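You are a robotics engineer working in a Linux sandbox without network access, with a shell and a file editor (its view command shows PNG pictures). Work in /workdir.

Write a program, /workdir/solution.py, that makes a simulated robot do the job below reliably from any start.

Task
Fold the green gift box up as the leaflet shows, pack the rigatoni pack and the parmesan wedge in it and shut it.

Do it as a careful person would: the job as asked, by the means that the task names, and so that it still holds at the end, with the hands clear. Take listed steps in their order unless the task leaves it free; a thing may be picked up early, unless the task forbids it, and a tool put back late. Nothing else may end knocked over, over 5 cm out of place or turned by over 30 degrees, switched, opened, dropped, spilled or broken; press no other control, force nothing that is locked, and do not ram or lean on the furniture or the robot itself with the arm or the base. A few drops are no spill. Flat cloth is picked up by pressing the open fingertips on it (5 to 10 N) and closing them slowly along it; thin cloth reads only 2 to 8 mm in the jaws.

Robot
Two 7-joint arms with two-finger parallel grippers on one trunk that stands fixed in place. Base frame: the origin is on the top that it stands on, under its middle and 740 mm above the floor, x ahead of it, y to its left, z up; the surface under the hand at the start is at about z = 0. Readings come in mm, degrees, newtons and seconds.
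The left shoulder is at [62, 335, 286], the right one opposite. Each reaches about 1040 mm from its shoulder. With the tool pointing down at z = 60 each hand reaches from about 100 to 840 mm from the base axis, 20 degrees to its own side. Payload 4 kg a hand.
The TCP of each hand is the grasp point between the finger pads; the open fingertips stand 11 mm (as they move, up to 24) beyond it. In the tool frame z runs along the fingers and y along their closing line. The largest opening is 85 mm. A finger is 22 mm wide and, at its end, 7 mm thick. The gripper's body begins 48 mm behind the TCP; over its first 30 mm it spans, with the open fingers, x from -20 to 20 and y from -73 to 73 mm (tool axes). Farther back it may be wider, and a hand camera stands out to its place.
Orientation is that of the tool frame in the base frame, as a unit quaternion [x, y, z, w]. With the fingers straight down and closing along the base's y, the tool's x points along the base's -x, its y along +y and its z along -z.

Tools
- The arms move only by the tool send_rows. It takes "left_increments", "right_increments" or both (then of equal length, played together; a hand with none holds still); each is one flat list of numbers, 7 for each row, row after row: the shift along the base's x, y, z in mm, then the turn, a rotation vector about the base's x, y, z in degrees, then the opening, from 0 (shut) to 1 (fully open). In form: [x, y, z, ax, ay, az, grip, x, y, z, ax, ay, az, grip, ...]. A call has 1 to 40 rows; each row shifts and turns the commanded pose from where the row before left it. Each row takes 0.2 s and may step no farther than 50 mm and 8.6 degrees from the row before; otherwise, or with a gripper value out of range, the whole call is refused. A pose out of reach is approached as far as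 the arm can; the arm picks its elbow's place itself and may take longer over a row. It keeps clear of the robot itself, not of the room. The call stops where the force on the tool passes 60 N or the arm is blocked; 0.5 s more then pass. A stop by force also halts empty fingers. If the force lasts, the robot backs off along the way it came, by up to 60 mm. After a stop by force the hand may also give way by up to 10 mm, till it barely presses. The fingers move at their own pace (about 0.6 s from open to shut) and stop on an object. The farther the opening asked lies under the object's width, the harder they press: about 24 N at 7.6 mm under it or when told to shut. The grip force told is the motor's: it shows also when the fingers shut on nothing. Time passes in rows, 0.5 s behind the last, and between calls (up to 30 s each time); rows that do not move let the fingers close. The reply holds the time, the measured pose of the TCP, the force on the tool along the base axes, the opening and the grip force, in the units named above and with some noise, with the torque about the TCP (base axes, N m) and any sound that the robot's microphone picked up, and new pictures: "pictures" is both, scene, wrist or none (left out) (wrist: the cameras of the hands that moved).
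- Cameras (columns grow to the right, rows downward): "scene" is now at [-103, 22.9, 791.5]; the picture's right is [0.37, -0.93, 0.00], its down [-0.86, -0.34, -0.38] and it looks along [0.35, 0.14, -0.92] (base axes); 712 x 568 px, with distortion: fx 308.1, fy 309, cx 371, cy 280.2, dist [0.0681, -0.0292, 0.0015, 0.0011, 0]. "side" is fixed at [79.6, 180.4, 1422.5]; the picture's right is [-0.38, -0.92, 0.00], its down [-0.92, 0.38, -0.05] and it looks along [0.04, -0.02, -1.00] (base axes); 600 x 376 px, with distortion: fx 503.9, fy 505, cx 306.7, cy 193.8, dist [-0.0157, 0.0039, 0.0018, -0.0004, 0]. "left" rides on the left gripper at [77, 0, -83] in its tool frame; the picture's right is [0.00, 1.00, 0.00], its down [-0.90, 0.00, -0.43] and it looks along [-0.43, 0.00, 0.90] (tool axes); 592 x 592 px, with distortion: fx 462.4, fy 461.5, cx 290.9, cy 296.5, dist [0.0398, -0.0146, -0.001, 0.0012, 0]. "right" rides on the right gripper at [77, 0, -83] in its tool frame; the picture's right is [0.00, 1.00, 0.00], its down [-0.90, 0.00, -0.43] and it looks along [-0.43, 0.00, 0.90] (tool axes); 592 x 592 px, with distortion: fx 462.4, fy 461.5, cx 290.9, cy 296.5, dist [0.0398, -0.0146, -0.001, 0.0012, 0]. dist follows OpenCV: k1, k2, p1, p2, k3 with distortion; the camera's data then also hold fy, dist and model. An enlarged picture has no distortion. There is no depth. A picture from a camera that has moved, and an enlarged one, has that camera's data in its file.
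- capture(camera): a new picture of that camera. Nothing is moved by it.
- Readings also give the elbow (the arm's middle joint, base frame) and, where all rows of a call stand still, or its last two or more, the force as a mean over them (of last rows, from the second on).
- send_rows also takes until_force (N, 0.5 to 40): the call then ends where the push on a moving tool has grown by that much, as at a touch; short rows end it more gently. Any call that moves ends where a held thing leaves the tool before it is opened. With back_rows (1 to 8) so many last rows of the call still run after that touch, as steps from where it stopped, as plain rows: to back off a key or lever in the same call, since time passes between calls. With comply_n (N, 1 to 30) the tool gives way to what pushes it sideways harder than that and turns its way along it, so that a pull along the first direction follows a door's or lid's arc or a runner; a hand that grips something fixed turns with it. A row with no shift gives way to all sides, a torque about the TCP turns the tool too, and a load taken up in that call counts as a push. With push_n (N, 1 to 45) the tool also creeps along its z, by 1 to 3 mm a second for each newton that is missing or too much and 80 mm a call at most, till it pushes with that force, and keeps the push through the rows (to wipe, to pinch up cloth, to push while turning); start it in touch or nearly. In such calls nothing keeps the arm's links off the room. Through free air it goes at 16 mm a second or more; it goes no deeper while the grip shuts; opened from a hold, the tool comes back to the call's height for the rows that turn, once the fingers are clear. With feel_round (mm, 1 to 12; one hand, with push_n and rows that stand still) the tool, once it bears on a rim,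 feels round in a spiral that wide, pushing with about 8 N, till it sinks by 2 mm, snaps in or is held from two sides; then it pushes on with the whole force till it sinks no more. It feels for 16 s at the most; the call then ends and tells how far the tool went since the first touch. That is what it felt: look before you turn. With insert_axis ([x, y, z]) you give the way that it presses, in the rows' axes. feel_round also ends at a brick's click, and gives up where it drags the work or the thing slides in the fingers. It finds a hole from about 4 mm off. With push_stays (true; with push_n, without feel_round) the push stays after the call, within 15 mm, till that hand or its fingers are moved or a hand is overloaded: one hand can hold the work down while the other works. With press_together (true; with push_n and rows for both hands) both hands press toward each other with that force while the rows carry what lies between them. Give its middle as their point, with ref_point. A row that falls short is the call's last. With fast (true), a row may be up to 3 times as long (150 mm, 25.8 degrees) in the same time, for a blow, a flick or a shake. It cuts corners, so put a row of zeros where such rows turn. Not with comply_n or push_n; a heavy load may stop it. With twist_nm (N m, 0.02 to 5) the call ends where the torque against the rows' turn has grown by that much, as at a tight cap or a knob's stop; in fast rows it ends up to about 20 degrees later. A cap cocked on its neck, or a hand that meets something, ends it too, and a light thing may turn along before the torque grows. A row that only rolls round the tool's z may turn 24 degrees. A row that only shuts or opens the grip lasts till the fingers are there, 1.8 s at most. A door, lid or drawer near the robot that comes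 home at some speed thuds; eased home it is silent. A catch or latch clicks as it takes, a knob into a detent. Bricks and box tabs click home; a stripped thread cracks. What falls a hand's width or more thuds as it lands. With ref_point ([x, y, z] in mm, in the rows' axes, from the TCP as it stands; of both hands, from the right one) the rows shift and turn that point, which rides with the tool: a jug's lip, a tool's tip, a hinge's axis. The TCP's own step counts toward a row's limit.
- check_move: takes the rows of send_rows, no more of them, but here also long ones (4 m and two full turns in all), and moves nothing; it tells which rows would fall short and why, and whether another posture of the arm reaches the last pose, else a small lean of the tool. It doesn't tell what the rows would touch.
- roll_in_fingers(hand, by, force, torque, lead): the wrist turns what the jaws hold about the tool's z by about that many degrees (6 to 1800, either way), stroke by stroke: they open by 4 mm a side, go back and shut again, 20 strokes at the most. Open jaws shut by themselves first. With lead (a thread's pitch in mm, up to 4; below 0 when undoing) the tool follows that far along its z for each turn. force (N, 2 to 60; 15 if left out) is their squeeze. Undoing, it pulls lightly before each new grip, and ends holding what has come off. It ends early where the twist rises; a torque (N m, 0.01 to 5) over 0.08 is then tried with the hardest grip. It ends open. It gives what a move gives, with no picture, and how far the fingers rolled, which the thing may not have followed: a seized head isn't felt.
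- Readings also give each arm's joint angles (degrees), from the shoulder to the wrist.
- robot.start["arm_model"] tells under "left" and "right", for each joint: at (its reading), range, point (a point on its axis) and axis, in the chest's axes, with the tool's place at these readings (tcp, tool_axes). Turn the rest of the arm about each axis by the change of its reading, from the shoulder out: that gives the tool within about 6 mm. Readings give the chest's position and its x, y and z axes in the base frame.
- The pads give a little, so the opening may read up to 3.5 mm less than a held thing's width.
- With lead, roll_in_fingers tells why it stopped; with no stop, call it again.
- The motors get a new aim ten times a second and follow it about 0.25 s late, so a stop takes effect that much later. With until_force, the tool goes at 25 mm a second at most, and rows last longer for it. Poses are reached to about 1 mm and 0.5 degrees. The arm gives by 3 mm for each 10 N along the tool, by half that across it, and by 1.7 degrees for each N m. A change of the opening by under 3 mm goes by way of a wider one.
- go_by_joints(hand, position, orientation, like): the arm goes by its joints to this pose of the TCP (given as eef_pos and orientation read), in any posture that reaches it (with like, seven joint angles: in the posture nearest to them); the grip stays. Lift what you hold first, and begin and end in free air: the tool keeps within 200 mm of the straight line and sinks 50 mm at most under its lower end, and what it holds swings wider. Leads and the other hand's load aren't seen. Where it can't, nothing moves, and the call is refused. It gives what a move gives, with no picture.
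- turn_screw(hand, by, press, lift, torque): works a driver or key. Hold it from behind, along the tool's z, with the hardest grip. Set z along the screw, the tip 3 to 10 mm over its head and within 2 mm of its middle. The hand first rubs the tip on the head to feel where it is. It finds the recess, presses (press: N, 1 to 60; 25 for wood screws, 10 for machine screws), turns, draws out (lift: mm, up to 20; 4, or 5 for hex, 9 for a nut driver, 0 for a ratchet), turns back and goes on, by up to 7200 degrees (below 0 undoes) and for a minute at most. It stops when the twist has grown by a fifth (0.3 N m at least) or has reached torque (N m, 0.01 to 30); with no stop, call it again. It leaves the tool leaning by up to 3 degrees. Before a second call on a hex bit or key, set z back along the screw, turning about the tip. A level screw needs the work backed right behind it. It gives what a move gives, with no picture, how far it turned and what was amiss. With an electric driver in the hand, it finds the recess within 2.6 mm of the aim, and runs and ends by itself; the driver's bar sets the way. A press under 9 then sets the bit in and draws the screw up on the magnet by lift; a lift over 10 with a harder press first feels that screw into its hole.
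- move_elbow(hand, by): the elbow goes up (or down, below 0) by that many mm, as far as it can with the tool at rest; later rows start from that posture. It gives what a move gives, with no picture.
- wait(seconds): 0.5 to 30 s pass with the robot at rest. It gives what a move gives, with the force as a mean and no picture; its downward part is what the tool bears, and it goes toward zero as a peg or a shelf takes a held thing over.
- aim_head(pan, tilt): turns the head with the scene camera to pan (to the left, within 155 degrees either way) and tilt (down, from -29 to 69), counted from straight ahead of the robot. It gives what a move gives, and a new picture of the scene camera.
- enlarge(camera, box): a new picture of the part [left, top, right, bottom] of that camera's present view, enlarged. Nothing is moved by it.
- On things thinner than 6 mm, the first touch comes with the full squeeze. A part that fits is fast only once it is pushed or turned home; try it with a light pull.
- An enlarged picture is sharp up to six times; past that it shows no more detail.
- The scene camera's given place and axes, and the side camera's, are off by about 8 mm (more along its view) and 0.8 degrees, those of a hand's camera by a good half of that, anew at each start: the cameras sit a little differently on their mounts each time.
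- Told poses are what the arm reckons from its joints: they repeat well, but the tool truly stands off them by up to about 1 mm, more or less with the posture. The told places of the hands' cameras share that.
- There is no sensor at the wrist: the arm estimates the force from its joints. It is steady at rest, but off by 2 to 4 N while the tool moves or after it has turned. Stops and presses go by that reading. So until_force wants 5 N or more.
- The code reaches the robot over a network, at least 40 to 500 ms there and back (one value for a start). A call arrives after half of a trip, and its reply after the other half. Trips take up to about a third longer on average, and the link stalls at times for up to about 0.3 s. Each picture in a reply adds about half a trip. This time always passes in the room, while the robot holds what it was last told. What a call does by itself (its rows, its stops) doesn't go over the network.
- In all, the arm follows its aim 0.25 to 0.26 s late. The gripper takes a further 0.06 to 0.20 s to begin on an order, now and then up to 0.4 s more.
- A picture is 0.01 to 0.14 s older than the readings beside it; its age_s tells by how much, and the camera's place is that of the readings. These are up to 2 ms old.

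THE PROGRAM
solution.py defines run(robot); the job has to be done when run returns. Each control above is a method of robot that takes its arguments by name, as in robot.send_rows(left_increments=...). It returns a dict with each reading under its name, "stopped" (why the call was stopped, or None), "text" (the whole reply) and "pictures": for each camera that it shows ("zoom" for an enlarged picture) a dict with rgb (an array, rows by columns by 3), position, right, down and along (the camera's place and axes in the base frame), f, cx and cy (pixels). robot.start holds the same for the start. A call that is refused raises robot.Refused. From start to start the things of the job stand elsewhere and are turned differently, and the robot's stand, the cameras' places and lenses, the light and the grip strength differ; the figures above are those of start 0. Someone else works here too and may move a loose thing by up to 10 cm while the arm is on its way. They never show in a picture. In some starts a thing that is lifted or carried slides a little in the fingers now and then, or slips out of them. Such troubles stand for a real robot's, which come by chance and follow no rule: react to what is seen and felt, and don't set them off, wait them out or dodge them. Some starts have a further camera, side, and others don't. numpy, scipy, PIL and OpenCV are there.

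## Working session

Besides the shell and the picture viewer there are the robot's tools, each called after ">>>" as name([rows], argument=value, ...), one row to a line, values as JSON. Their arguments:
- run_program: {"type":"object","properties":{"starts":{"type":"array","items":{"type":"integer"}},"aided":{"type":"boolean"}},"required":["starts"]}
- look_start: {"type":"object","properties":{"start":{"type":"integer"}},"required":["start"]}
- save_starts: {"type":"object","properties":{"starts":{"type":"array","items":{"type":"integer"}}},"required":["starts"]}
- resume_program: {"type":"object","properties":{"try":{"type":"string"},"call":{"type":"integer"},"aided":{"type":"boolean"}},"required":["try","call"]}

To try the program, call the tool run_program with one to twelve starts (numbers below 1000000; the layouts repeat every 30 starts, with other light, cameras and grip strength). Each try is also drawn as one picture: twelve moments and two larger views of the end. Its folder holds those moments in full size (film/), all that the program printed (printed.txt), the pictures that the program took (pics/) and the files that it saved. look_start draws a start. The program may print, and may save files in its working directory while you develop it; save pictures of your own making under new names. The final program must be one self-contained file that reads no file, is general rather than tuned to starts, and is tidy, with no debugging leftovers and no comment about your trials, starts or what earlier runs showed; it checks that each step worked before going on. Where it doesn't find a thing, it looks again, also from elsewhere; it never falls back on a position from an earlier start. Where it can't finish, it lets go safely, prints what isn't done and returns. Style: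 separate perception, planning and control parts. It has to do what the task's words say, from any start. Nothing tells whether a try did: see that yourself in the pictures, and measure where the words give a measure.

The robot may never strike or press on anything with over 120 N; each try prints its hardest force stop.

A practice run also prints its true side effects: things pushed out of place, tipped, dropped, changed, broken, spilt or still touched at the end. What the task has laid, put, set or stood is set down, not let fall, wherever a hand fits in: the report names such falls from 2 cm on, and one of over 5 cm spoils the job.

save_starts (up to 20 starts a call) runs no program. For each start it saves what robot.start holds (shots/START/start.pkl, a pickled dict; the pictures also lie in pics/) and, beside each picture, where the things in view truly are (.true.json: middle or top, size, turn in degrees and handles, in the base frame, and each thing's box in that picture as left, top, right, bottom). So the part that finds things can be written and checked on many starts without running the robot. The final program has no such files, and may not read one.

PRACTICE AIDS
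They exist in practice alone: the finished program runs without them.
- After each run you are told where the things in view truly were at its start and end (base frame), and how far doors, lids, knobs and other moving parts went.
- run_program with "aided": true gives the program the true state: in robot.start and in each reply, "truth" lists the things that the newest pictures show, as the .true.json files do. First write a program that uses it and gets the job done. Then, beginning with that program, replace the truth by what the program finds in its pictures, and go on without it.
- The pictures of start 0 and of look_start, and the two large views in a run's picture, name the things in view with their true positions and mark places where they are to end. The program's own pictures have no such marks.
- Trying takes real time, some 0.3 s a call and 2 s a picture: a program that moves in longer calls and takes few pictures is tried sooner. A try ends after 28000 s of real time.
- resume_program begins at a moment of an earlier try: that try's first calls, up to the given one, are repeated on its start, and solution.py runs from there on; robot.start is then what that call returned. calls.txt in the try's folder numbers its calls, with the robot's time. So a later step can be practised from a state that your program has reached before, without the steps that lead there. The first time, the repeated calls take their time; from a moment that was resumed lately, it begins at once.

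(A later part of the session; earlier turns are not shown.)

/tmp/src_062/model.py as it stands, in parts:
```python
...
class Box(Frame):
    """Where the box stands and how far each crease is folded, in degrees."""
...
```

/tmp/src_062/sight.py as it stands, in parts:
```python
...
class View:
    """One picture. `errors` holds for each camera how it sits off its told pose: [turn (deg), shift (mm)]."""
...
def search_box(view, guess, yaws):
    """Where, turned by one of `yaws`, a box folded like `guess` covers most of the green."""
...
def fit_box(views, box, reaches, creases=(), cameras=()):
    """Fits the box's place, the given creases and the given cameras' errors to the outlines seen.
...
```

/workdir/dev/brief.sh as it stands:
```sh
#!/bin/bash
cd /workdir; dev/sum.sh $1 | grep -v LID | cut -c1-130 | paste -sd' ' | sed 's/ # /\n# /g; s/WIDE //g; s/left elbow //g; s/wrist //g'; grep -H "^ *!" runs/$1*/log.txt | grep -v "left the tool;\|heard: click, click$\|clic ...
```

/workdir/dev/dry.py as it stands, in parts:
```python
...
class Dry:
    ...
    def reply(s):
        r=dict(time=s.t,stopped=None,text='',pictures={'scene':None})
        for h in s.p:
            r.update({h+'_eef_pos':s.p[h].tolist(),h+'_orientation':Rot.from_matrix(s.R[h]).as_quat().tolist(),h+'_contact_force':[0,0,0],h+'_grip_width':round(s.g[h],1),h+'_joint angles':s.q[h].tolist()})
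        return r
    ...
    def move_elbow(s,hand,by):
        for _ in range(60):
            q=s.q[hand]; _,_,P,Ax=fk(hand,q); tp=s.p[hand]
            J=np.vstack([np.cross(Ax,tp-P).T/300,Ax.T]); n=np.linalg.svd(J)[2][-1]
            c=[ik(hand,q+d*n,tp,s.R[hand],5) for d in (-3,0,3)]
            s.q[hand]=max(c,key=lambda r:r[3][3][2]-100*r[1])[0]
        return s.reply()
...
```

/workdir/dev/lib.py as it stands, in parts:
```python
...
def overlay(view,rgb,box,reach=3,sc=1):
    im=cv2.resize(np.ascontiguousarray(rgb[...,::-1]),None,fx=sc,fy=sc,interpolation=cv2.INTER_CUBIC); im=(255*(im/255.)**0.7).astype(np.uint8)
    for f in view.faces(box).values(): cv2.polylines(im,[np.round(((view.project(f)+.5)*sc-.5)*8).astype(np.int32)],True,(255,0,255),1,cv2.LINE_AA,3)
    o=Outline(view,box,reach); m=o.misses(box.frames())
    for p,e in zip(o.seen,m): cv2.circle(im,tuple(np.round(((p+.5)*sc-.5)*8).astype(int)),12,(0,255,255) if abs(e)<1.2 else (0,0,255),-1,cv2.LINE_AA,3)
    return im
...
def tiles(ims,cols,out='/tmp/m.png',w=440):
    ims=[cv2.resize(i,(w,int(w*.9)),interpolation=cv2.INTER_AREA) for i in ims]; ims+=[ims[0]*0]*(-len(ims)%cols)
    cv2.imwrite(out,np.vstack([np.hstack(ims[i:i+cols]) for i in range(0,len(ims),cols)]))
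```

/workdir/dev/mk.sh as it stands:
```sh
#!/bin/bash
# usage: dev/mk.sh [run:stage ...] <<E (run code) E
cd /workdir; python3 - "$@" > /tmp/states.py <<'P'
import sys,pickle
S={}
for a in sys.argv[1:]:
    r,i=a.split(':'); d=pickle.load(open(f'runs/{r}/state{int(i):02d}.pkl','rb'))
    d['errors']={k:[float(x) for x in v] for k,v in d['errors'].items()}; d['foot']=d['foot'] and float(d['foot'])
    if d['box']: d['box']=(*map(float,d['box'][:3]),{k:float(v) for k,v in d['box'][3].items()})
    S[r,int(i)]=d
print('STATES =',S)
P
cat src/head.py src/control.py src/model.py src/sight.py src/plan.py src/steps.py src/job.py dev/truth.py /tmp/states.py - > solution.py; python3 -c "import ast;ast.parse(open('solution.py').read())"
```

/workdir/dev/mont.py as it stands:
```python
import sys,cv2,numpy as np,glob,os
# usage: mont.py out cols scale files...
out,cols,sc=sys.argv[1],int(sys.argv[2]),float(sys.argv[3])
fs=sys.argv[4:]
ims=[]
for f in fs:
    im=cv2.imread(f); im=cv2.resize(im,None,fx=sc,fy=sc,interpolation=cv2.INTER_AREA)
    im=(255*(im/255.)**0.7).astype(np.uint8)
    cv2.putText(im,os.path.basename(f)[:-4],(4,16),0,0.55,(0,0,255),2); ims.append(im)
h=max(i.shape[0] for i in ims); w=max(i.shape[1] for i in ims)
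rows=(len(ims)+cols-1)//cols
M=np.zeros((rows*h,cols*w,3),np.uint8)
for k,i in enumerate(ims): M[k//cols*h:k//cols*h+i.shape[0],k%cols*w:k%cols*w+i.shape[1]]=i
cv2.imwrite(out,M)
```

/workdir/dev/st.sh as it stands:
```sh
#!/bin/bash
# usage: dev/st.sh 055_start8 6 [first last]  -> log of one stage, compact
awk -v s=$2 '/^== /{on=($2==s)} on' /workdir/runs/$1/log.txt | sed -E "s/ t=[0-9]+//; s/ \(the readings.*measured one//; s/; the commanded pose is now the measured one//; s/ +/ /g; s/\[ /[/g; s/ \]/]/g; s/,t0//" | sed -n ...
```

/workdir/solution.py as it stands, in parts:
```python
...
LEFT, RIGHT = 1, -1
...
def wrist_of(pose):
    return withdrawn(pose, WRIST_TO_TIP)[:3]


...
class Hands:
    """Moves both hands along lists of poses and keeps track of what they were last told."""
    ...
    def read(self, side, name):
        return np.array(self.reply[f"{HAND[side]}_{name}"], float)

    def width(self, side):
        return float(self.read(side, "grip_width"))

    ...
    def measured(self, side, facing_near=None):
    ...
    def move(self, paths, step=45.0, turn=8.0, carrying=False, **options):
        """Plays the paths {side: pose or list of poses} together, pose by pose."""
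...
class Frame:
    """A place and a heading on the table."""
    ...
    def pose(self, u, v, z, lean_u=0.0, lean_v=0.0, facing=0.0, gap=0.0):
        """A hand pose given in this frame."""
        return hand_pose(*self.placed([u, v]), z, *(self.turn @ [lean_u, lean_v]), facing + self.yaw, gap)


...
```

View /workdir/runs/063_start114/film.png

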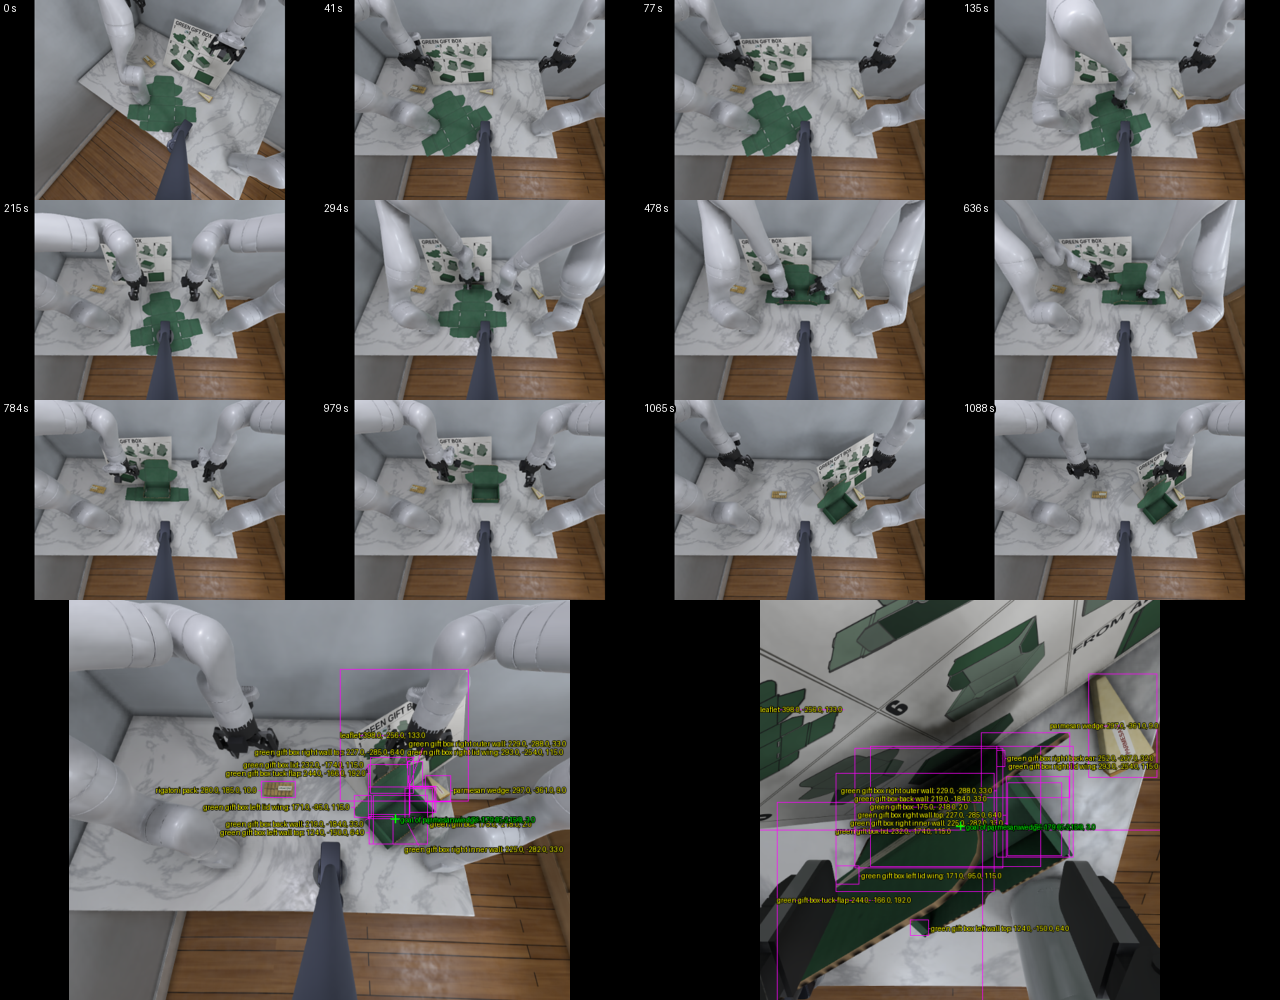

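```bash
cd /workdir; W=230 dev/st.sh 063_start114 13 | head -40; echo; W=200 dev/st.sh 063_start112 0 | head; echo; for s in 1 2 3 4; do W=200 dev/st.sh 063_start98 $s | head -24; done
```

```text
== 13 pack the rigatoni pack call 349
 LOOK 28 call 356 seen 278.6 1.3 0.1 L -14
 RIM front 90.0 0.84
 FOOD rigatoni pack ('left', 'scene', 'right') [316.9 477.5 77.] None
 WIDE 365 left elbow 344 wrist 486
 WIDE 366 left elbow 361 wrist 513
 FOOD rigatoni pack ['left'] [317.4 478. 77.4] None
 FOOD rigatoni pack ['left'] [317.7 478.2 77.6] None
grip rigatoni pack |l e=[-0.1 -1.9 5.4] F=[0 2 0] w=54.2 q=[-20 33 18 131 -33 24 -11] ey=416
carried |l e=[0.2 -2.8 4.7] F=[-1 3 0] w=53.9 q=[32 28 -8 137 22 20 29] ey=231
 LOOK 29 call 376 seen 248.8 -50.5 13.8
 ! 378 send_rows stopped in row 2 (left hand): the force on the tool changed by as much as was asked; the commanded pose now lies on the row's line, as far along as th
TROUBLE stopped in row 2 (left hand): the force on the tool changed by as much as was asked; the commanded pose now lies on the row's line, as far along as the tool got |l e=[-0.2 0. -4.1] F=[-1 -1 2] w=85.0 q=[24 14 -19 129 12 41
TROUBLE the box is not to be seen |l e=[-0.3 -0.4 0.2] F=[-1 -1 2] w=85.0 q=[0 -4 1 122 0 62 1] ey=335 |r e=[0.3 0.2 0.4] F=[-4 1 -3] w=85.0 q=[8 -4 9 122 1 62 0] ey=-340
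TROUBLE the box is not to be seen |l e=[-0.5 -0.1 -0.7] F=[0 0 4] w=85.0 q=[0 -4 1 122 0 62 1] ey=335 |r e=[0.4 0.6 0.6] F=[-4 -1 -5] w=85.0 q=[8 -4 8 122 1 62 0] ey=-339
TROUBLE the box is not to be seen |l e=[0.1 -0.7 -0.3] F=[0 1 3] w=85.0 q=[-1 -4 1 122 0 62 1] ey=335 |r e=[-0.1 0.7 0.1] F=[-2 0 -4] w=85.0 q=[7 -4 7 122 1 62 1] ey=-339
TROUBLE the box is not to be seen |l e=[0.2 0.6 0.] F=[0 -1 2] w=85.0 q=[-1 -4 1 122 0 62 1] ey=335 |r e=[0.1 0.2 0.6] F=[-5 1 -4] w=85.0 q=[6 -4 7 122 1 62 1] ey=-338
TROUBLE the box is not to be seen |l e=[0. 0.1 0.2] F=[-1 1 3] w=85.0 q=[-1 -4 0 122 0 62 1] ey=335 |r e=[0. 1. 0.5] F=[-4 0 -5] w=85.0 q=[5 -4 6 122 0 62 1] ey=-338
FAILED

== 0 find the blank call 1
TROUBLE the box is not to be seen |l e=[-0.5 0.8 0.4] F=[0 6 -4] w=85.2 q=[4 -4 6 122 0 62 1] ey=338 |r e=[-0.3 -0.2 0.1] F=[0 1 -2] w=85.2 q=[13 -4 14 122 1 62 0] ey=-342
TROUBLE the box is not to be seen |l e=[-0.7 -0.3 -0.3] F=[0 5 -3] w=85.2 q=[4 -4 5 122 0 62 1] ey=337 |r e=[0.3 0.3 0.] F=[0 1 -2] w=85.2 q=[12 -4 12 122 1 62 0] ey=-341
TROUBLE the box is not to be seen |l e=[-0.3 0.3 -0.1] F=[1 7 -3] w=85.2 q=[3 -4 4 122 0 62 1] ey=337 |r e=[0.3 0.9 -0.1] F=[-1 0 -2] w=85.2 q=[11 -4 11 122 1 62 0] ey=-341
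TROUBLE the box is not to be seen |l e=[-0.7 0.2 -0.2] F=[-1 6 -4] w=85.2 q=[3 -4 4 122 0 62 1] ey=337 |r e=[0.1 -0.4 -0.4] F=[-1 2 -1] w=85.2 q=[10 -4 10 122 1 62 0] ey=-340
TROUBLE the box is not to be seen |l e=[-0.3 0.2 0.5] F=[0 5 -4] w=85.2 q=[2 -4 4 122 0 62 1] ey=336 |r e=[0.2 -1.1 0.] F=[1 1 -2] w=85.2 q=[8 -4 9 122 1 62 0] ey=-340
TROUBLE the box is not to be seen |l e=[0.1 -0.5 0.1] F=[0 6 -4] w=85.2 q=[2 -4 3 122 0 62 1] ey=336 |r e=[0.5 -0.2 -0.3] F=[-1 2 -2] w=85.2 q=[15 -4 16 122 1 62 0] ey=-343
FAILED

== 1 take the rigatoni pack out of the blank's way call 9
 WIDE 11 left elbow 352 wrist 334
 FOOD rigatoni pack ('left', 'scene', 'right') [195.5 411.2 -59.7] None
== 2 take the parmesan wedge out of the blank's way call 12
 WIDE 14 left elbow 354 wrist 334
 FOOD parmesan wedge ('right', 'scene', 'left') [141.3 -111.7 202.3] None
 FOOD parmesan wedge ['right'] [156.4 -111.9 202.7] None
 FOOD parmesan wedge ['right'] [152.2 -112.6 202.6] None
grip parmesan wedge |r e=[0.4 -0.4 1.5] F=[2 -1 0] w=36.0 q=[48 34 -10 133 -6 25 -28] ey=-157
carried |r e=[0.4 -0.5 0.8] F=[0 1 0] w=36.0 q=[3 30 0 139 18 26 14] ey=-325
 FOOD parmesan wedge ('right', 'scene', 'left') [261.5 -365.1 212.] None
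== 3 slide the blank to the middle call 30
 WIDE 32 left elbow 351 wrist 338
 LOOK 1 call 33 seen 25.1 160.4 -11.9
dragged [-6.9 -99.8] |l e=[0.8 -1.5 2.] F=[5 5 11] w=0.0 q=[69 37 2 118 -4 32 -8] ey=94
 WIDE 39 left elbow 350 wrist 208
 LOOK 2 call 42 seen 23.9 101.2 -17.7
dragged [-5.8 -67.8] |l e=[-1.7 -0.8 2.2] F=[4 5 9] w=0.0 q=[66 37 -8 119 12 25 -19] ey=100
 LOOK 3 call 50 seen 22.3 61.7 -20.8
 WIDE 51 left elbow 358 wrist 164
== 4 put the rigatoni pack aside call 66
 FOOD rigatoni pack ('left', 'scene', 'right') [192.7 416.7 -60.2] None
 FOOD rigatoni pack ['left'] [193.6 415.3 -60.1] None
 FOOD rigatoni pack ['left'] [176.4 368.9 -72.1] None
TROUBLE the rigatoni pack could not be closed in on |l e=[-0.3 0.2 -0.3] F=[2 1 2] w=85.1 q=[38 42 18 139 22 35 -163] ey=161 |r e=[-0.4 -0.4 -0.1] F=[0 -2 1] w=85.1 q=[12 -5 13 122 1 62 0] ey=-342
 LOOK 4 call 81 seen 34.2 65.1 -20.6
 FOOD rigatoni pack ('left', 'scene', 'right') [165.6 371.5 -66.9] None
TROUBLE the rigatoni pack could not be closed in on |l e=[0.2 -0.3 0.] F=[4 0 2] w=85.1 q=[19 -4 19 122 2 63 0] ey=345 |r e=[-0.2 0.2 0.] F=[1 -1 1] w=85.1 q=[11 -4 12 122 1 62 0] ey=-342
 LOOK 5 call 86 seen 34.2 65.1 -20.6
 FOOD rigatoni pack ('left', 'scene', 'right') [165.4 371.2 -66.8] None
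TROUBLE the rigatoni pack could not be closed in on |l e=[0.1 0.4 0.3] F=[4 0 0] w=85.1 q=[17 -4 18 122 1 63 0] ey=344 |r e=[0. 0.7 -0.1] F=[2 -2 1] w=85.1 q=[10 -4 11 122 1 62 0] ey=-341
 LOOK 6 call 91 seen 34.2 65.1 -20.6
 FOOD rigatoni pack ('left', 'scene', 'right') [165.4 371.2 -67.3] None
TROUBLE the rigatoni pack could not be closed in on |l e=[0.1 0.3 0.1] F=[5 -1 1] w=85.1 q=[16 -4 16 122 1 63 0] ey=344 |r e=[0.4 0.7 -0.1] F=[3 0 1] w=85.1 q=[9 -4 10 122 1 62 0] ey=-340
 LOOK 7 call 96 seen 34.2 65.1 -20.6
 FOOD rigatoni pack ('left', 'scene', 'right') [165.6 371. -67.] None
TROUBLE the rigatoni pack could not be closed in on |l e=[0.4 -0.2 -0.4] F=[5 0 2] w=85.1 q=[14 -4 15 122 1 62 0] ey=342 |r e=[-0.1 0.2 -0.1] F=[1 -2 1] w=85.1 q=[8 -4 9 122 1 62 0] ey=-340
 LOOK 8 call 101 seen 34.2 65.1 -20.6
 FOOD rigatoni pack ('left', 'scene', 'right') [165.5 371.6 -67.1] None
TROUBLE the rigatoni pack could not be closed in on |l e=[0.4 -0.2 -0.7] F=[5 1 2] w=85.1 q=[13 -4 14 122 1 62 0] ey=342 |r e=[0.4 0.7 0.1] F=[2 -1 1] w=85.1 q=[7 -4 8 122 1 62 0] ey=-339
FAILED
```

```bash
cd /workdir; cat src/sight.py
```

```text
# ---------------------------------------------------------------------------------------------
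# Perception: what the pictures show
# ---------------------------------------------------------------------------------------------
class View:
    """One picture. `errors` holds for each camera how it sits off its told pose: [turn (deg), shift (mm)]."""

    def __init__(self, camera, picture, errors):
        self.camera, self.errors = camera, errors
        self.told_position = np.array(picture["position"], float)
        self.told_axes = np.array([picture["right"], picture["down"], picture["along"]], float)
        self.mount = np.eye(3) if camera == "scene" else self.told_axes
        self.focal = np.array([picture["f"], picture.get("fy", picture["f"])])
        self.centre = np.array([picture["cx"], picture["cy"]])
        self.distortion = picture.get("dist", np.zeros(5))
        rgb = cv2.GaussianBlur(picture["rgb"].astype(np.float32), (0, 0), 0.8)
        darkest = rgb.min(axis=2)
        white = np.median(rgb[darkest >= np.percentile(darkest, 80)], axis=0)
        red, green, blue = np.moveaxis(rgb / white, 2, 0)
        self.size = red.shape
        self.tint = green - red
        self.green = (np.minimum(green - red, green - 0.9 * blue) / (green + 0.02) > 0.17).astype(np.float32)
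        warmth = red - blue
        self.yellow = np.float32((warmth > 0.16 * red + 0.015) & (red > green) & (red - green < 0.44 * warmth))
        self.pale = self.yellow * (warmth < 0.325 * red)
        self.brown = cv2.dilate(np.clip((red - green) / 0.06, 0.0, 1.0), np.ones((3, 3)))

    @property
    def position(self):
        return self.told_position + self.errors[self.camera][3:] @ self.mount

    def project(self, points):
        """Pixels (column, row) of points of the base frame."""
        turn = cv2.Rodrigues(np.radians(self.errors[self.camera][:3] @ self.mount))[0]
        local = (points - self.position) @ turn @ self.told_axes.T
        x, y = np.moveaxis(np.clip(local[..., :2] / np.maximum(local[..., 2:], 1.0), -1.6, 1.6), -1, 0)
        k1, k2, p1, p2, k3 = self.distortion
        r2 = np.minimum(x * x + y * y, 2.6)
        radial = 1 + r2 * (k1 + r2 * (k2 + r2 * k3))
        bent = np.stack([x * radial + 2 * p1 * x * y + p2 * (r2 + 2 * x * x),
                         y * radial + p1 * (r2 + 2 * y * y) + 2 * p2 * x * y], axis=-1)
        return bent * self.focal + self.centre

    def pixels_per_mm(self, points):
        return self.focal[0] / np.maximum((points - self.position) @ self.told_axes[2], 1.0)

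    def shows(self, pixels):
        return ((pixels > 2) & (pixels < np.array(self.size[::-1]) - 3)).all(axis=-1)

    @staticmethod
    def sample(image, pixels):
        return map_coordinates(image, [pixels[..., 1], pixels[..., 0]], order=1)

    def face_height(self, frame):
        """Which face of a panel is turned toward the camera."""
        return CARD if (self.position - frame[:3, 3]) @ frame[:3, 2] > CARD / 2 else 0.0

    def faces(self, box):
        """{panel: corners of the face that is turned toward the camera}"""
        return {panel: placed(frame, OUTLINES[panel], self.face_height(frame)) for panel, frame in box.frames().items()}

    def silhouette(self, box):
        return filled(self.size, [self.project(face) for face in self.faces(box).values()])


class Plan:
    """A level grid of points round (x, y), for pictures as seen from straight above."""

    def __init__(self, x, y, half_x, half_y, step, z=0.0):
        self.corner, self.step = np.array([x - half_x, y - half_y]), step
        xs, ys = np.arange(0.0, 2 * half_x + 1e-6, step), np.arange(0.0, 2 * half_y + 1e-6, step)
        self.points = np.stack(np.broadcast_arrays(xs[None, :] + x - half_x, ys[:, None] + y - half_y, z), axis=-1)

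    def of(self, view, image):
        return view.sample(image, view.project(self.points))

    def place(self, cells):
        return self.corner + self.step * np.asarray(cells, float)


def placed(frame, flat_points, z):
    return flat_points @ frame[:3, :2].T + frame[:3, 2] * z + frame[:3, 3]


def filled(size, polygons):
    mask = np.zeros(size, np.float32)
    for polygon in polygons:
        cv2.fillPoly(mask, [np.round(polygon * 8).astype(np.int32)], 1.0, shift=3)
    return mask


def _edge_samples(spacing=5.0):
    """{panel: (points along its outline, their outward normals)}"""
    samples = {}
    for panel, corners in OUTLINES.items():
        sense = np.sign(cv2.contourArea(corners.astype(np.float32), oriented=True))
        points, normals = [], []
        for a, b in zip(corners, np.roll(corners, -1, axis=0)):
            length = np.linalg.norm(b - a)
            count = max(1, int((length - 4.0) / spacing))
            points += [a + (b - a) * (0.5 + (k - (count - 1) / 2) * spacing / length) for k in range(count)]
            normals += [sense * np.array([b[1] - a[1], a[0] - b[0]]) / length] * count
        samples[panel] = np.array(points), np.array(normals)
    return samples


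def _cut_samples():
    """{panel: points along those of its edges that are cut, not creased}"""
    samples = {}
    for panel, (parent, _, _) in CREASES.items():
        points, normals = EDGE_SAMPLES[panel]
        neighbours = [OUTLINES[name].astype(np.float32) for name in (parent, *children(panel))]
        samples[panel] = points[[all(cv2.pointPolygonTest(outline, tuple(probe), False) < 0 for outline in neighbours)
                                 for probe in points + normals]]
    return samples


EDGE_SAMPLES = _edge_samples()
CUT_SAMPLES = _cut_samples()


class Outline:
    """Where one view shows green end, looked for within `reach` mm of the outline that `box` would have."""

    def __init__(self, view, box, reach):
        self.view = view
        frames = box.frames()
        self.heights = {panel: view.face_height(frame) for panel, frame in frames.items()}
        points = self._points(frames, 0.0, 0.0)
        pixels, scale = view.project(points), view.pixels_per_mm(points)
        along = view.project(self._points(frames, 0.0, 1.0)) - pixels
        normals = along[:, ::-1] * [1, -1] / np.maximum(np.linalg.norm(along, axis=1, keepdims=True), 1e-6)
        width = ((view.project(self._points(frames, 1.0, 0.0)) - pixels) * normals).sum(axis=1) / scale
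        normals *= (np.sign(width) * scale)[:, None]
        body = view.silhouette(box)
        bare = view.sample(body, pixels + 3.0 * normals) + view.sample(body, pixels + 7.0 * normals) == 0
        in_view = view.shows(pixels + 4.0 * normals) & view.shows(pixels - 4.0 * normals)
        expected = bare & in_view & (np.abs(width) > 0.2)

        offsets = np.arange(-reach - 3.0, reach + 3.01, 0.25)
        lines = pixels[expected, None] + offsets[:, None] * normals[expected, None]
        tint, green = view.sample(view.tint, lines), view.sample(view.green, lines)
        green_ends = (green[:, :-24] > 0.5) & (green[:, 24:] < 0.5) & view.shows(lines[:, 24:])
        fall = np.maximum(tint[:, 8:-16] - tint[:, 16:-8], 0.0) * green_ends
        best = (fall * (1.0 - 0.5 * np.abs(offsets[12:-12]) / reach)).argmax(axis=1)
        weights = fall * (np.abs(np.arange(fall.shape[1]) - best[:, None]) <= 4)
        found = fall.max(axis=1) > 0.02
        offset = (weights @ offsets[12:-12])[found] / weights.sum(axis=1)[found]

        self.expected = int(expected.sum())
        self.chosen = np.flatnonzero(expected)[found]
        self.seen = pixels[self.chosen] + offset[:, None] * normals[self.chosen]
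        self.normals = normals[self.chosen] / scale[self.chosen, None] ** 2

    def _points(self, frames, out, along):
        return np.vstack([placed(frames[panel], points + out * normals + along * normals[:, ::-1] * [1, -1],
                                 self.heights[panel])
                          for panel, (points, normals) in EDGE_SAMPLES.items()])

    def misses(self, frames):
        """How many mm the outline of the panels in these frames lies outside of the one seen."""
        pixels = self.view.project(self._points(frames, 0.0, 0.0)[self.chosen])
        return ((pixels - self.seen) * self.normals).sum(axis=1)


def search_box(view, guess, yaws):
    """Where, turned by one of `yaws`, a box folded like `guess` covers most of the green."""
    step, half = 4.0, 300.0
    plan = Plan(250.0, 0.0, 350.0 + half, 420.0 + half, step)
    green = plan.of(view, view.green - 0.25).astype(np.float32)
    eye, cells = view.position, int(2 * half / step) + 1
    results = []
    for yaw in yaws:
        shadows = [eye[:2] + (face - eye)[:, :2] * eye[2] / (eye[2] - face[:, 2:])
                   for face in view.faces(guess.moved_to(guess.x, guess.y, yaw)).values()]
        shape = filled((cells, cells), [(shadow - [guess.x, guess.y] + half) / step for shadow in shadows])
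        rim = cv2.dilate(shape, np.ones((9, 9))) - shape
        _, score, _, cell = cv2.minMaxLoc(cv2.matchTemplate(green, shape - rim, cv2.TM_CCORR))
        results.append((score, *(plan.place(cell) + half), yaw))
    return guess.moved_to(*max(results)[1:])


def fit_box(views, box, reaches, creases=(), cameras=()):
    """Fits the box's place, the given creases and the given cameras' errors to the outlines seen.
    Returns the box and the share of its outline that was seen where it should be."""
    errors = views[0].errors
    start = np.hstack([box.x, box.y, box.yaw, *(box.folds[crease] for crease in creases),
                       *(errors[name] for name in cameras)])
    prior = np.hstack([start[:3 + len(creases)], np.zeros(6 * len(cameras))])
    spread = np.hstack([50.0, 50.0, 20.0, [10.0] * len(creases), [0.6, 0.6, 0.6, 6.0, 6.0, 6.0] * len(cameras)])

    def applied(values):
        errors.update(zip(cameras, values[3 + len(creases):].reshape(-1, 6).copy()))
        return box.moved_to(*values[:3]).folded(dict(zip(creases, values[3:])))

    def misses(values):
        frames = applied(values).frames()
        return np.hstack([outline.misses(frames) for outline in outlines])

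    def residuals(values):
        miss = misses(values) / (reach / 4)
        return np.hstack([miss / (1 + miss ** 2) ** 0.25, (values - prior) / spread])

    values = start
    for reach in reaches:
        outlines = [Outline(view, applied(values), reach) for view in views]
        values = least_squares(residuals, values, x_scale=spread, xtol=1e-5, ftol=1e-4, max_nfev=15).x
    share = (np.abs(misses(values)) < 0.6 * reaches[-1]).sum() / max(1, sum(outline.expected for outline in outlines))
    return applied(values), share


def scan_rims(view, box, ranges):
    """The card's cut edges are brown. Tries all folds in `ranges` {crease: angles} and returns the box whose
    edges lie best on brown, and the share of them that does."""
    panels = set(ranges).union(*(children(crease) for crease in ranges if crease == "lid"))

    def share(candidate):
        frames = candidate.frames()
        points = np.vstack([placed(frames[panel], CUT_SAMPLES[panel], CARD / 2) for panel in panels])
        return view.sample(view.brown, view.project(points)).mean()

    best = max((box.folded(dict(zip(ranges, angles))) for angles in product(*ranges.values())), key=share)
    return best, share(best)


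def scan_folds(view, box, ranges):
    """Tries all folds in `ranges` {crease: angles} and returns the box that covers most green and least else."""
    green = view.green - 0.5
    return max((box.folded(dict(zip(ranges, angles))) for angles in product(*ranges.values())),
               key=lambda candidate: (view.silhouette(candidate) * green).sum())


def food_in_box(view, food, box):
    """Whether a good patch of the food's colour shows between the walls."""
    u, v = np.meshgrid(np.arange(-40.0, 46.0), np.arange(-72.0, 73.0))
    points = np.dstack([box.placed(np.dstack([u, v])), np.full(u.shape, food.packed_height + FOOD_MIDDLE)])
    patch = (view.sample(view.pale if food.pale else view.yellow, view.project(points)) > 0.5).astype(np.uint8)
    return cv2.morphologyEx(patch, cv2.MORPH_OPEN, np.ones((7, 7))).sum() > 900


def find_food(view, food, plan):
    """The yellow patch that is most like the food: (how well the shapes agree, from 0 to 1, its frame)."""
    yellow = cv2.morphologyEx((plan.of(view, view.yellow) > 0.5).astype(np.uint8), cv2.MORPH_CLOSE, np.ones((3, 3)))
    pale = plan.of(view, view.pale)
    best = 0.0, None
    for contour in cv2.findContours(yellow, cv2.RETR_EXTERNAL, cv2.CHAIN_APPROX_SIMPLE)[0]:
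        hull = plan.place(cv2.convexHull(contour)[:, 0]).astype(np.float32)
        moments = cv2.moments(hull)
        if not 1000.0 < moments["m00"] < 9000.0:
            continue
        patch = filled(yellow.shape, [contour[:, 0]]) * yellow > 0
        if (pale[patch].mean() > 0.5) != food.pale:
            continue
        axis = np.degrees(np.arctan2(2 * moments["mu11"], moments["mu20"] - moments["mu02"])) / 2
        for yaw in (axis, axis + 180.0):
            frame = Frame(moments["m10"] / moments["m00"], moments["m01"] / moments["m00"], yaw)
            outline = frame.placed(food.outline).astype(np.float32)
            common = cv2.intersectConvexConvex(hull, outline)[0]
            match = common / (moments["m00"] + cv2.contourArea(outline) - common)
            if match > best[0]:
                best = match, frame
    return best


def leaflet_foot(view, box):
    """The least x of the leaflet's foot, told from the green of its lowest pictures."""
    plan = Plan(450.0, 0.0, 150.0, 450.0, 2.0)
    prints = view.green * (cv2.dilate(view.silhouette(box), np.ones((11, 11))) == 0)
    cells = cv2.morphologyEx((plan.of(view, prints) > 0.5).astype(np.uint8), cv2.MORPH_OPEN, np.ones((5, 5))) > 0
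    return plan.points[cells][:, 0].min() - LEAFLET_MARGIN if cells.any() else None


class Eyes:
    """Takes pictures and tells from them where the things are."""

    def __init__(self, robot):
        self.robot = robot
        self.errors = {camera: np.zeros(6) for camera in ("scene", *HAND.values())}
        self.reaches = (20.0, 12.0, 8.0)
        self.head = View("scene", robot.aim_head(pan=0.0, tilt=66.0)["pictures"]["scene"], self.errors)

    def view(self, camera):
        return View(camera, self.robot.capture(camera=camera)["pictures"][camera], self.errors)

    def close_up(self, *boxes):
        pixels = self.head.project(np.vstack([face for box in boxes for face in self.head.faces(box).values()]))
        corners = np.clip([pixels.min(axis=0) - 14.0, pixels.max(axis=0) + 14.0], 0.0, self.head.size[::-1])
        reply = self.robot.enlarge(camera="scene", box=corners.ravel().tolist())
        return View("scene", reply["pictures"]["zoom"], self.errors)

    def box(self, guesses, creases=()):
        """The box that fits best and its close-up: near one of the guesses, or else wherever it is now."""
        for search in (False, True):
            if search:
                whole = self.view("scene")
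                guesses = [search_box(whole, guess, guess.yaw + np.arange(-44.0, 45.0, 4.0)) for guess in guesses]
            view = self.close_up(*guesses)
            fits = [fit_box([view], guess, self.reaches, creases) for guess in guesses]
            box, share = max(fits, key=lambda fit: fit[1])
            if share > 0.45:
                return box, view
        raise Trouble("the box is not to be seen")

    def lid(self, box, camera):
        """The box with its back wall, lid and tuck flap as a camera beside it shows them."""
        view = self.view(camera)
        ranges = {"lid": np.arange(-42.0, 97.0, 5.0), "tuck": np.arange(-90.0, 121.0, 15.0)}
        guess = scan_folds(view, box.folded({"back": 87.0}), ranges)
        seen, share = fit_box([view], guess, self.reaches, ("back", "lid", "tuck"))
        if share < 0.3:
            raise Trouble("the lid is not to be seen")
        return box.folded(seen.folds | {"lid": min(seen.folds["lid"], 180.0 - seen.folds["back"])})

    def calibrate(self, box, views):
        """Finds how the cameras sit on their mounts from their views of the flat blank."""
        before = dict(self.errors)
        box, share = fit_box([self.close_up(box), *views], box, (20.0, 12.0, 6.0, 3.0, 2.0), cameras=list(self.errors))
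        if share < 0.5:
            self.errors.update(before)
            raise Trouble("the cameras do not agree on the blank")
        self.reaches = (12.0, 6.0, 3.0, 2.5)
        return box

    def leaflet_foot(self, box):
        foot = leaflet_foot(self.view("scene"), box)
        if foot is None:
            raise Trouble("the leaflet is not to be seen")
        return foot

    def food(self, food, cameras, near=None):
        """Where the food lies on the table, by the first of the cameras that shows it well; None if none shows it."""
        area = (near.x, near.y, 200.0, 200.0, 1.0) if near else (280.0, 0.0, 350.0, 650.0, 2.0)
        plan = Plan(*area, FOOD_MIDDLE)
        best = 0.4, None
        for camera in cameras:
            best = max(best, find_food(self.view(camera), food, plan), key=lambda found: found[0])
            if best[0] > 0.72:
                break
        return best[1]
```

```bash
cd /workdir; ls runs/063_start112/pics | head -20; python3 dev/mont.py /tmp/m.png 2 1 $(ls runs/063_start112/pics/*.png | sed -n '2,5p')
```

```text
000_left.json
000_left.png
000_right.json
000_right.png
000_scene.json
000_scene.png
000_side.json
000_side.png
001_scene.json
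001_scene.png
009_scene.json
009_scene.png
010_zoom.json
010_zoom.png
011_scene.json
011_scene.png
012_zoom.json
012_zoom.png
017_scene.json
017_scene.png
```

```bash
cd /workdir; cat > /tmp/t4.py <<'E'
import sys,json; sys.path.insert(0,'dev')
from lib import *
def load(run,name):
    j=json.load(open(f'runs/{run}/pics/{name}.json')); j=j.get('camera',j) if isinstance(j.get('camera'),dict) else j
    j['rgb']=cv2.imread(f'runs/{run}/pics/{name}.png')[...,::-1]; return j
errors={c:np.zeros(6) for c in ('scene','left','right')}
p=load('063_start112','009_scene'); print({k:v for k,v in p.items() if k!='rgb'})
v=View('scene',p,errors)
b=search_box(v,Box(200,0,0),np.arange(-180,180,4.)); print(b.x,b.y,b.yaw)
z=load('063_start112','010_zoom'); vz=View('scene',z,errors)
f,share=fit_box([vz],b,(20,12,8)); print(f.x,f.y,f.yaw,share)
a=overlay(v,p['rgb'],b,8); g=np.dstack([v.green*255]*3).astype(np.uint8); c=overlay(vz,z['rgb'],f,8); gz=np.dstack([vz.green*255]*3).astype(np.uint8)
tiles([p['rgb'][...,::-1],g,c,gz],2,w=640)
E
python3 /tmp/t4.py
```

```text
{'position': [-95.9, -0.0, 792.2], 'right': [-0.0004, -1.0, 0.0], 'down': [-0.9137, 0.0004, -0.4063], 'along': [0.4063, -0.0002, -0.9137], 'f': 336.4, 'cx': 371.0, 'cy': 280.2, 'fy': 337.2, 'dist': [0.0681, -0.0292, 0.0015, 0.0011, 0], 'model': 'radial', 'age_s': 0.021}
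116.0 136.0 -16.0
116.00955274514409 133.87268741494464 -16.704317010907676 0.31835205992509363
```

View /tmp/m.png

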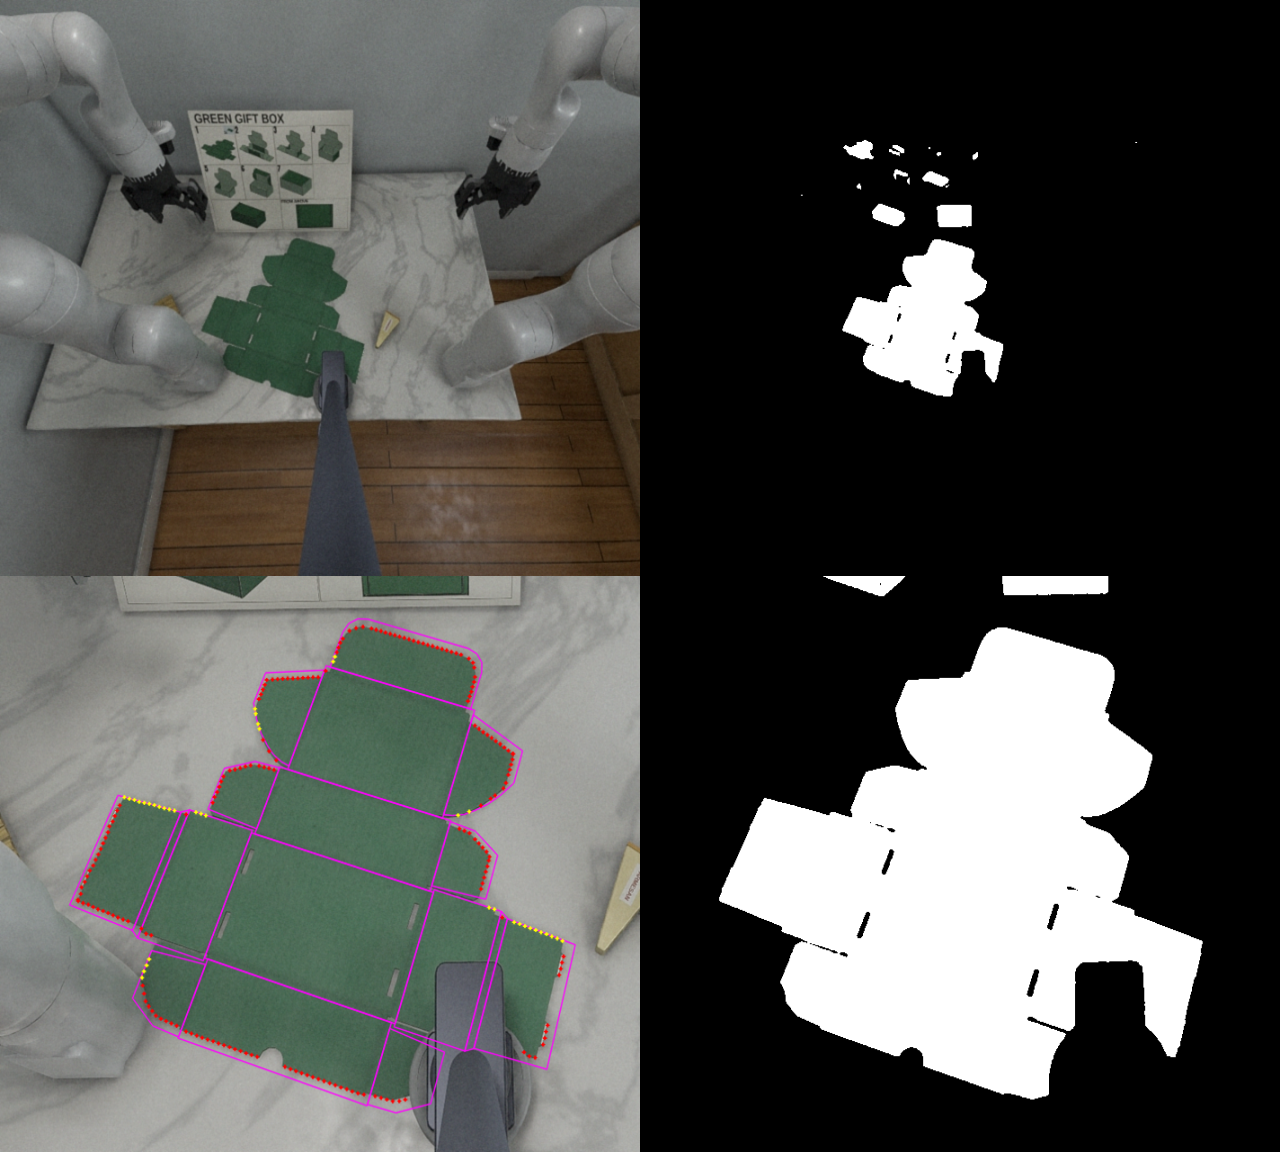

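```bash
cd /workdir; python3 - <<'E'
import glob,pickle,numpy as np
np.set_printoptions(precision=1,suppress=True,linewidth=200)
A=[];H=[]
for f in sorted(glob.glob('runs/05[5-9]_start*/state05.pkl')+glob.glob('runs/06*_start*/state05.pkl')):
    e=pickle.load(open(f,'rb'))['errors']; A.append(e['scene']); H+=[e['left'],e['right']]
A=np.array(A); al=A[:,3:]@[0.4063,0,-0.9137]
print(len(A),A.std(0),np.abs(A).max(0),'along',al.std(),np.sort(al)[[0,1,2,-3,-2,-1]]); print(np.std(H,0),np.abs(H).max(0))
E
for r in 063_start95 063_start116 063_start100; do grep -B4 -A1 "no way" runs/$r/log.txt | cut -c1-250 | sed -E 's/ +/ /g; s/e=\[[^]]*\] F=\[[^]]*\]//g'; echo; done; grep -h "leant\|60 N" runs/063*/log.txt | head; for f in runs/063_start*/log.txt; do awk -v f=$f '/^== /{s=$2} /WIDE/{ if ($5>=352 && $7<380) printf "%s(%s,%s) ", s,$5,$7 } END{print f}' $f; done | sed 's/runs.//; s/.log.txt//'
```

```text
61 [0.5 0.4 0.4 4.5 4.5 7.1] [ 1.3  1.2  1.2 10.9 11.9 24.6] along 7.526612978057562 [-26.7 -24.5 -24.3   6.7   8.    8.4]
[0.3 0.3 0.3 2.4 3.  5.4] [ 0.9  1.   0.8  7.   9.3 13.5]
 RIM left front ear 100.0 0.06
 RIM left back ear 98.0 0.04
 LOOK 11 call 172 seen 278.2 -56.4 -0.2 L -23
 RIM front 88.0 0.88
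TROUBLE it found no way there; nothing moved t=490 |l  w=26.1 q=[ 28 -3 0 123 0 60 -118] ey=344 |r  w=0.0 q=[123 19 116 124 162 -65 0] ey=-204
 LOOK 12 call 183 seen 277.9 -56.5 -0.1
--
 RIM left back ear 86.0 0.54
== 10 stand the walls upright call 219
 LOOK 16 call 227 seen 279.9 54.9 0.1 L -24
 RIM front 88.0 0.85
TROUBLE it found no way there; nothing moved t=683 |l  w=0.0 q=[123 19 117 125 161 -65 1] ey=201 |r  w=26.1 q=[ 41 -3 12 123 1 60 151] ey=-349
 LOOK 17 call 238 seen 279.8 54.8 0.1

 RIM right back ear 88.0 0.6
== 9 fold the left ears call 181
 RIM left front ear 100.0 0.05
 RIM left back ear 98.0 0.02
TROUBLE it found no way there; nothing moved t=460 |l  w=85.2 q=[ 31 -2 2 125 0 57 152] ey=342 |r  w=0.0 q=[125 18 117 125 162 -65 -1] ey=-212
 LOOK 12 call 191 seen 290.6 55.2 0.0

 RIM front 82.0 0.87
 RIM right front ear 86.0 0.48
 RIM right back ear 86.0 0.64
== 10 stand the walls upright call 212
TROUBLE it found no way there; nothing moved t=604 |l  w=85.2 q=[ 32 -2 3 125 0 57 152] ey=341 |r  w=0.0 q=[123 18 116 124 162 -65 -1] ey=-207
 LOOK 15 call 222 seen 262.9 55.3 -0.3

6(520,210) 063_start100
063_start107
063_start108
3(352,334) 3(352,149) 4(352,334) 6(354,211) 063_start110
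063_start112
3(352,334) 3(356,332) 3(353,205) 063_start114
063_start116
063_start117
1(357,211) 1(353,335) 3(354,338) 3(352,335) 063_start118
1(364,328) 063_start95
0(354,336) 1(352,334) 2(354,334) 3(358,164) 063_start98
1(360,326) 063_start99
```

```bash
cd /workdir; W=200 dev/st.sh 063_start100 6 | grep -n "" | sed -n '1,8p'; W=200 dev/st.sh 063_start100 6 | grep -B5 -A5 "520"; n=$(grep "elbow 520" runs/063_start100/log.txt | awk '{print $2}'); sed -n "$((n-4)),$((n+4))p" runs/063_start100/calls.txt; W=200 dev/st.sh 063_start95 1;  W=200 dev/st.sh 063_start99 1
```

```text
1:== 6 fold the back wall call 77
2:hold |l e=[1.4 0.7 14.5] F=[1 11 40] w=0.0 q=[2 78 -85 145 -76 -64 -53] ey=327
3: LOOK 5 call 83 seen 35.5 26.6 -7.9
4:tuck table 0.5 felt 57.4 held True |r e=[5.2 -0.9 1.3] F=[10 -2 2] w=85.2
5:let go |r e=[-0.3 -0.9 0.] F=[0 0 2] w=85.2
6:again |r e=[1.6 0.9 1.] F=[5 2 2] w=14.4
7:tuck up |r e=[0.3 -0.5 -0.] F=[-1 0 2] w=14.9
8:pinched |l e=[1.4 0.3 14.5] F=[2 10 40] w=0.0 |r e=[0.3 -0.8 0.5] F=[-1 0 -2] w=2.9
(86, -46, 46) |r e=[4.1 -3. 1.8] F=[6 -2 3] w=3.6
(136, -43, -4) |r e=[-0.4 0.3 3.8] F=[0 4 6] w=3.1
(158, -52, -13) |r e=[-3.2 2.2 9.3] F=[-6 1 24] w=4.3
held |r e=[-1.1 1.8 5.3] F=[-1 4 10] w=3.6
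(90, -12, 12) |r e=[-0.4 -0.4 -0.3] F=[-3 3 -4] w=3.1
 WIDE 114 left elbow 520 wrist 210
carried |r e=[-0.9 -0.9 -0.2] F=[-3 1 -3] w=2.9
 LOOK 7 call 118 seen 291.8 -55.7 0.2 B 86 L -20 T 7
110 250.0 s send_rows
111 251.8 s send_rows
112 267.5 s wait
113 270.9 s send_rows
114 273.1 s send_rows
115 277.2 s send_rows
116 278.6 s send_rows
117 280.2 s send_rows
118 280.3 s enlarge
== 1 take the rigatoni pack out of the blank's way call 9
 FOOD rigatoni pack ('left', 'scene', 'right') [193.3 136.8 -88.4] None
 FOOD rigatoni pack ['left'] [197.9 129.2 -84.9] None
 FOOD rigatoni pack ['left'] [197.8 128.2 -84.8] None
grip rigatoni pack |l e=[0.3 -1.2 4.5] F=[1 1 1] w=54.1 q=[46 34 -19 134 33 27 -10] ey=164
 WIDE 21 left elbow 364 wrist 328
carried |l e=[0.4 0.2 3.7] F=[0 -1 0] w=54.1 q=[-8 31 -10 131 23 29 12] ey=364
 FOOD rigatoni pack ('left', 'scene', 'right') [319.5 358.3 -34.6] None
== 1 take the rigatoni pack out of the blank's way call 9
 FOOD rigatoni pack ('left', 'scene', 'right') [156.3 179.8 -42.1] None
 FOOD rigatoni pack ['left'] [154.7 175.9 -40.2] None
 FOOD rigatoni pack ['left'] [155.5 175.3 -40.] None
grip rigatoni pack |l e=[1. 0.2 3.5] F=[-1 -1 -2] w=53.8 q=[40 34 -16 140 14 22 -29] ey=184
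 WIDE 20 left elbow 360 wrist 326
carried |l e=[1.6 0.5 3.5] F=[0 -2 -2] w=53.8 q=[-6 32 -9 131 18 33 2] ey=360
 FOOD rigatoni pack ('left', 'scene', 'right') [288.4 358.3 -19.4] None
```

```bash
cd /workdir; for f in runs/05[78]_start*/log.txt runs/06*_start*/log.txt; do awk -v f=$f '/^== /{s=$2} /q=\[/{ n=split($0,a,"q=\\["); for(i=2;i<=n;i++){ split(a[i],q,"[] ]+"); k=(q[1]=="")?1:0; if (q[4+k]>=143) printf "%s:%s(J2 %s J4 %s) ", s,$1,q[2+k],q[4+k]} } END{print f}' $f; done | grep J4 | sed 's/runs.//; s/.log.txt//'; sed -n 14,24p runs/063_start95/calls.txt | paste -sd' '
cp solution.py /tmp/sol_063.py
dev/mk.sh <<'E'
def run(robot):
    h=Hands(robot); h.aim[LEFT][6]=0
    def s(t): print(t,h.read(1,'joint angles').round(),h.read(1,'elbow'),wrist_of(h.measured(1)).round(),h.width(1),h.reply['time'],[l for l in h.reply['text'].split('\n') if 'elbow' in l and not l.startswith(('left_','right_'))])
    s('start')
    p0=h.aim[1].copy()
    h.reply=robot.move_elbow(hand='left',by=60.0); s('up')
    p1=Frame(320,362,-35).pose(0,0,p0[2],10,0,0)
    h.move({1:p0+(p1-p0)*0.7},step=25,turn=6); s('0.7')
    h.reply=robot.move_elbow(hand='left',by=60.0); s('up')
    h.move({1:p1},step=25,turn=6); s('end')
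    h.reply=robot.move_elbow(hand='left',by=60.0); s('up')
E
```

```text
6:hold(J2 43 J4 144) 057_start10
17:wall(J2 30 J4 143) 062_start68
6:hold(J2 41 J4 143) 062_start73
13:carried(J2 39 J4 143) 062_start84
6:hold(J2 78 J4 145) 063_start100
14 40.7 s send_rows 15 41.1 s capture 16 42.8 s send_rows 17 43.2 s capture 18 46.1 s send_rows 19 48.3 s send_rows 20 49.6 s send_rows 21 52.8 s send_rows 22 54.4 s send_rows 23 56.2 s send_rows 24 58.1 s send_rows
```

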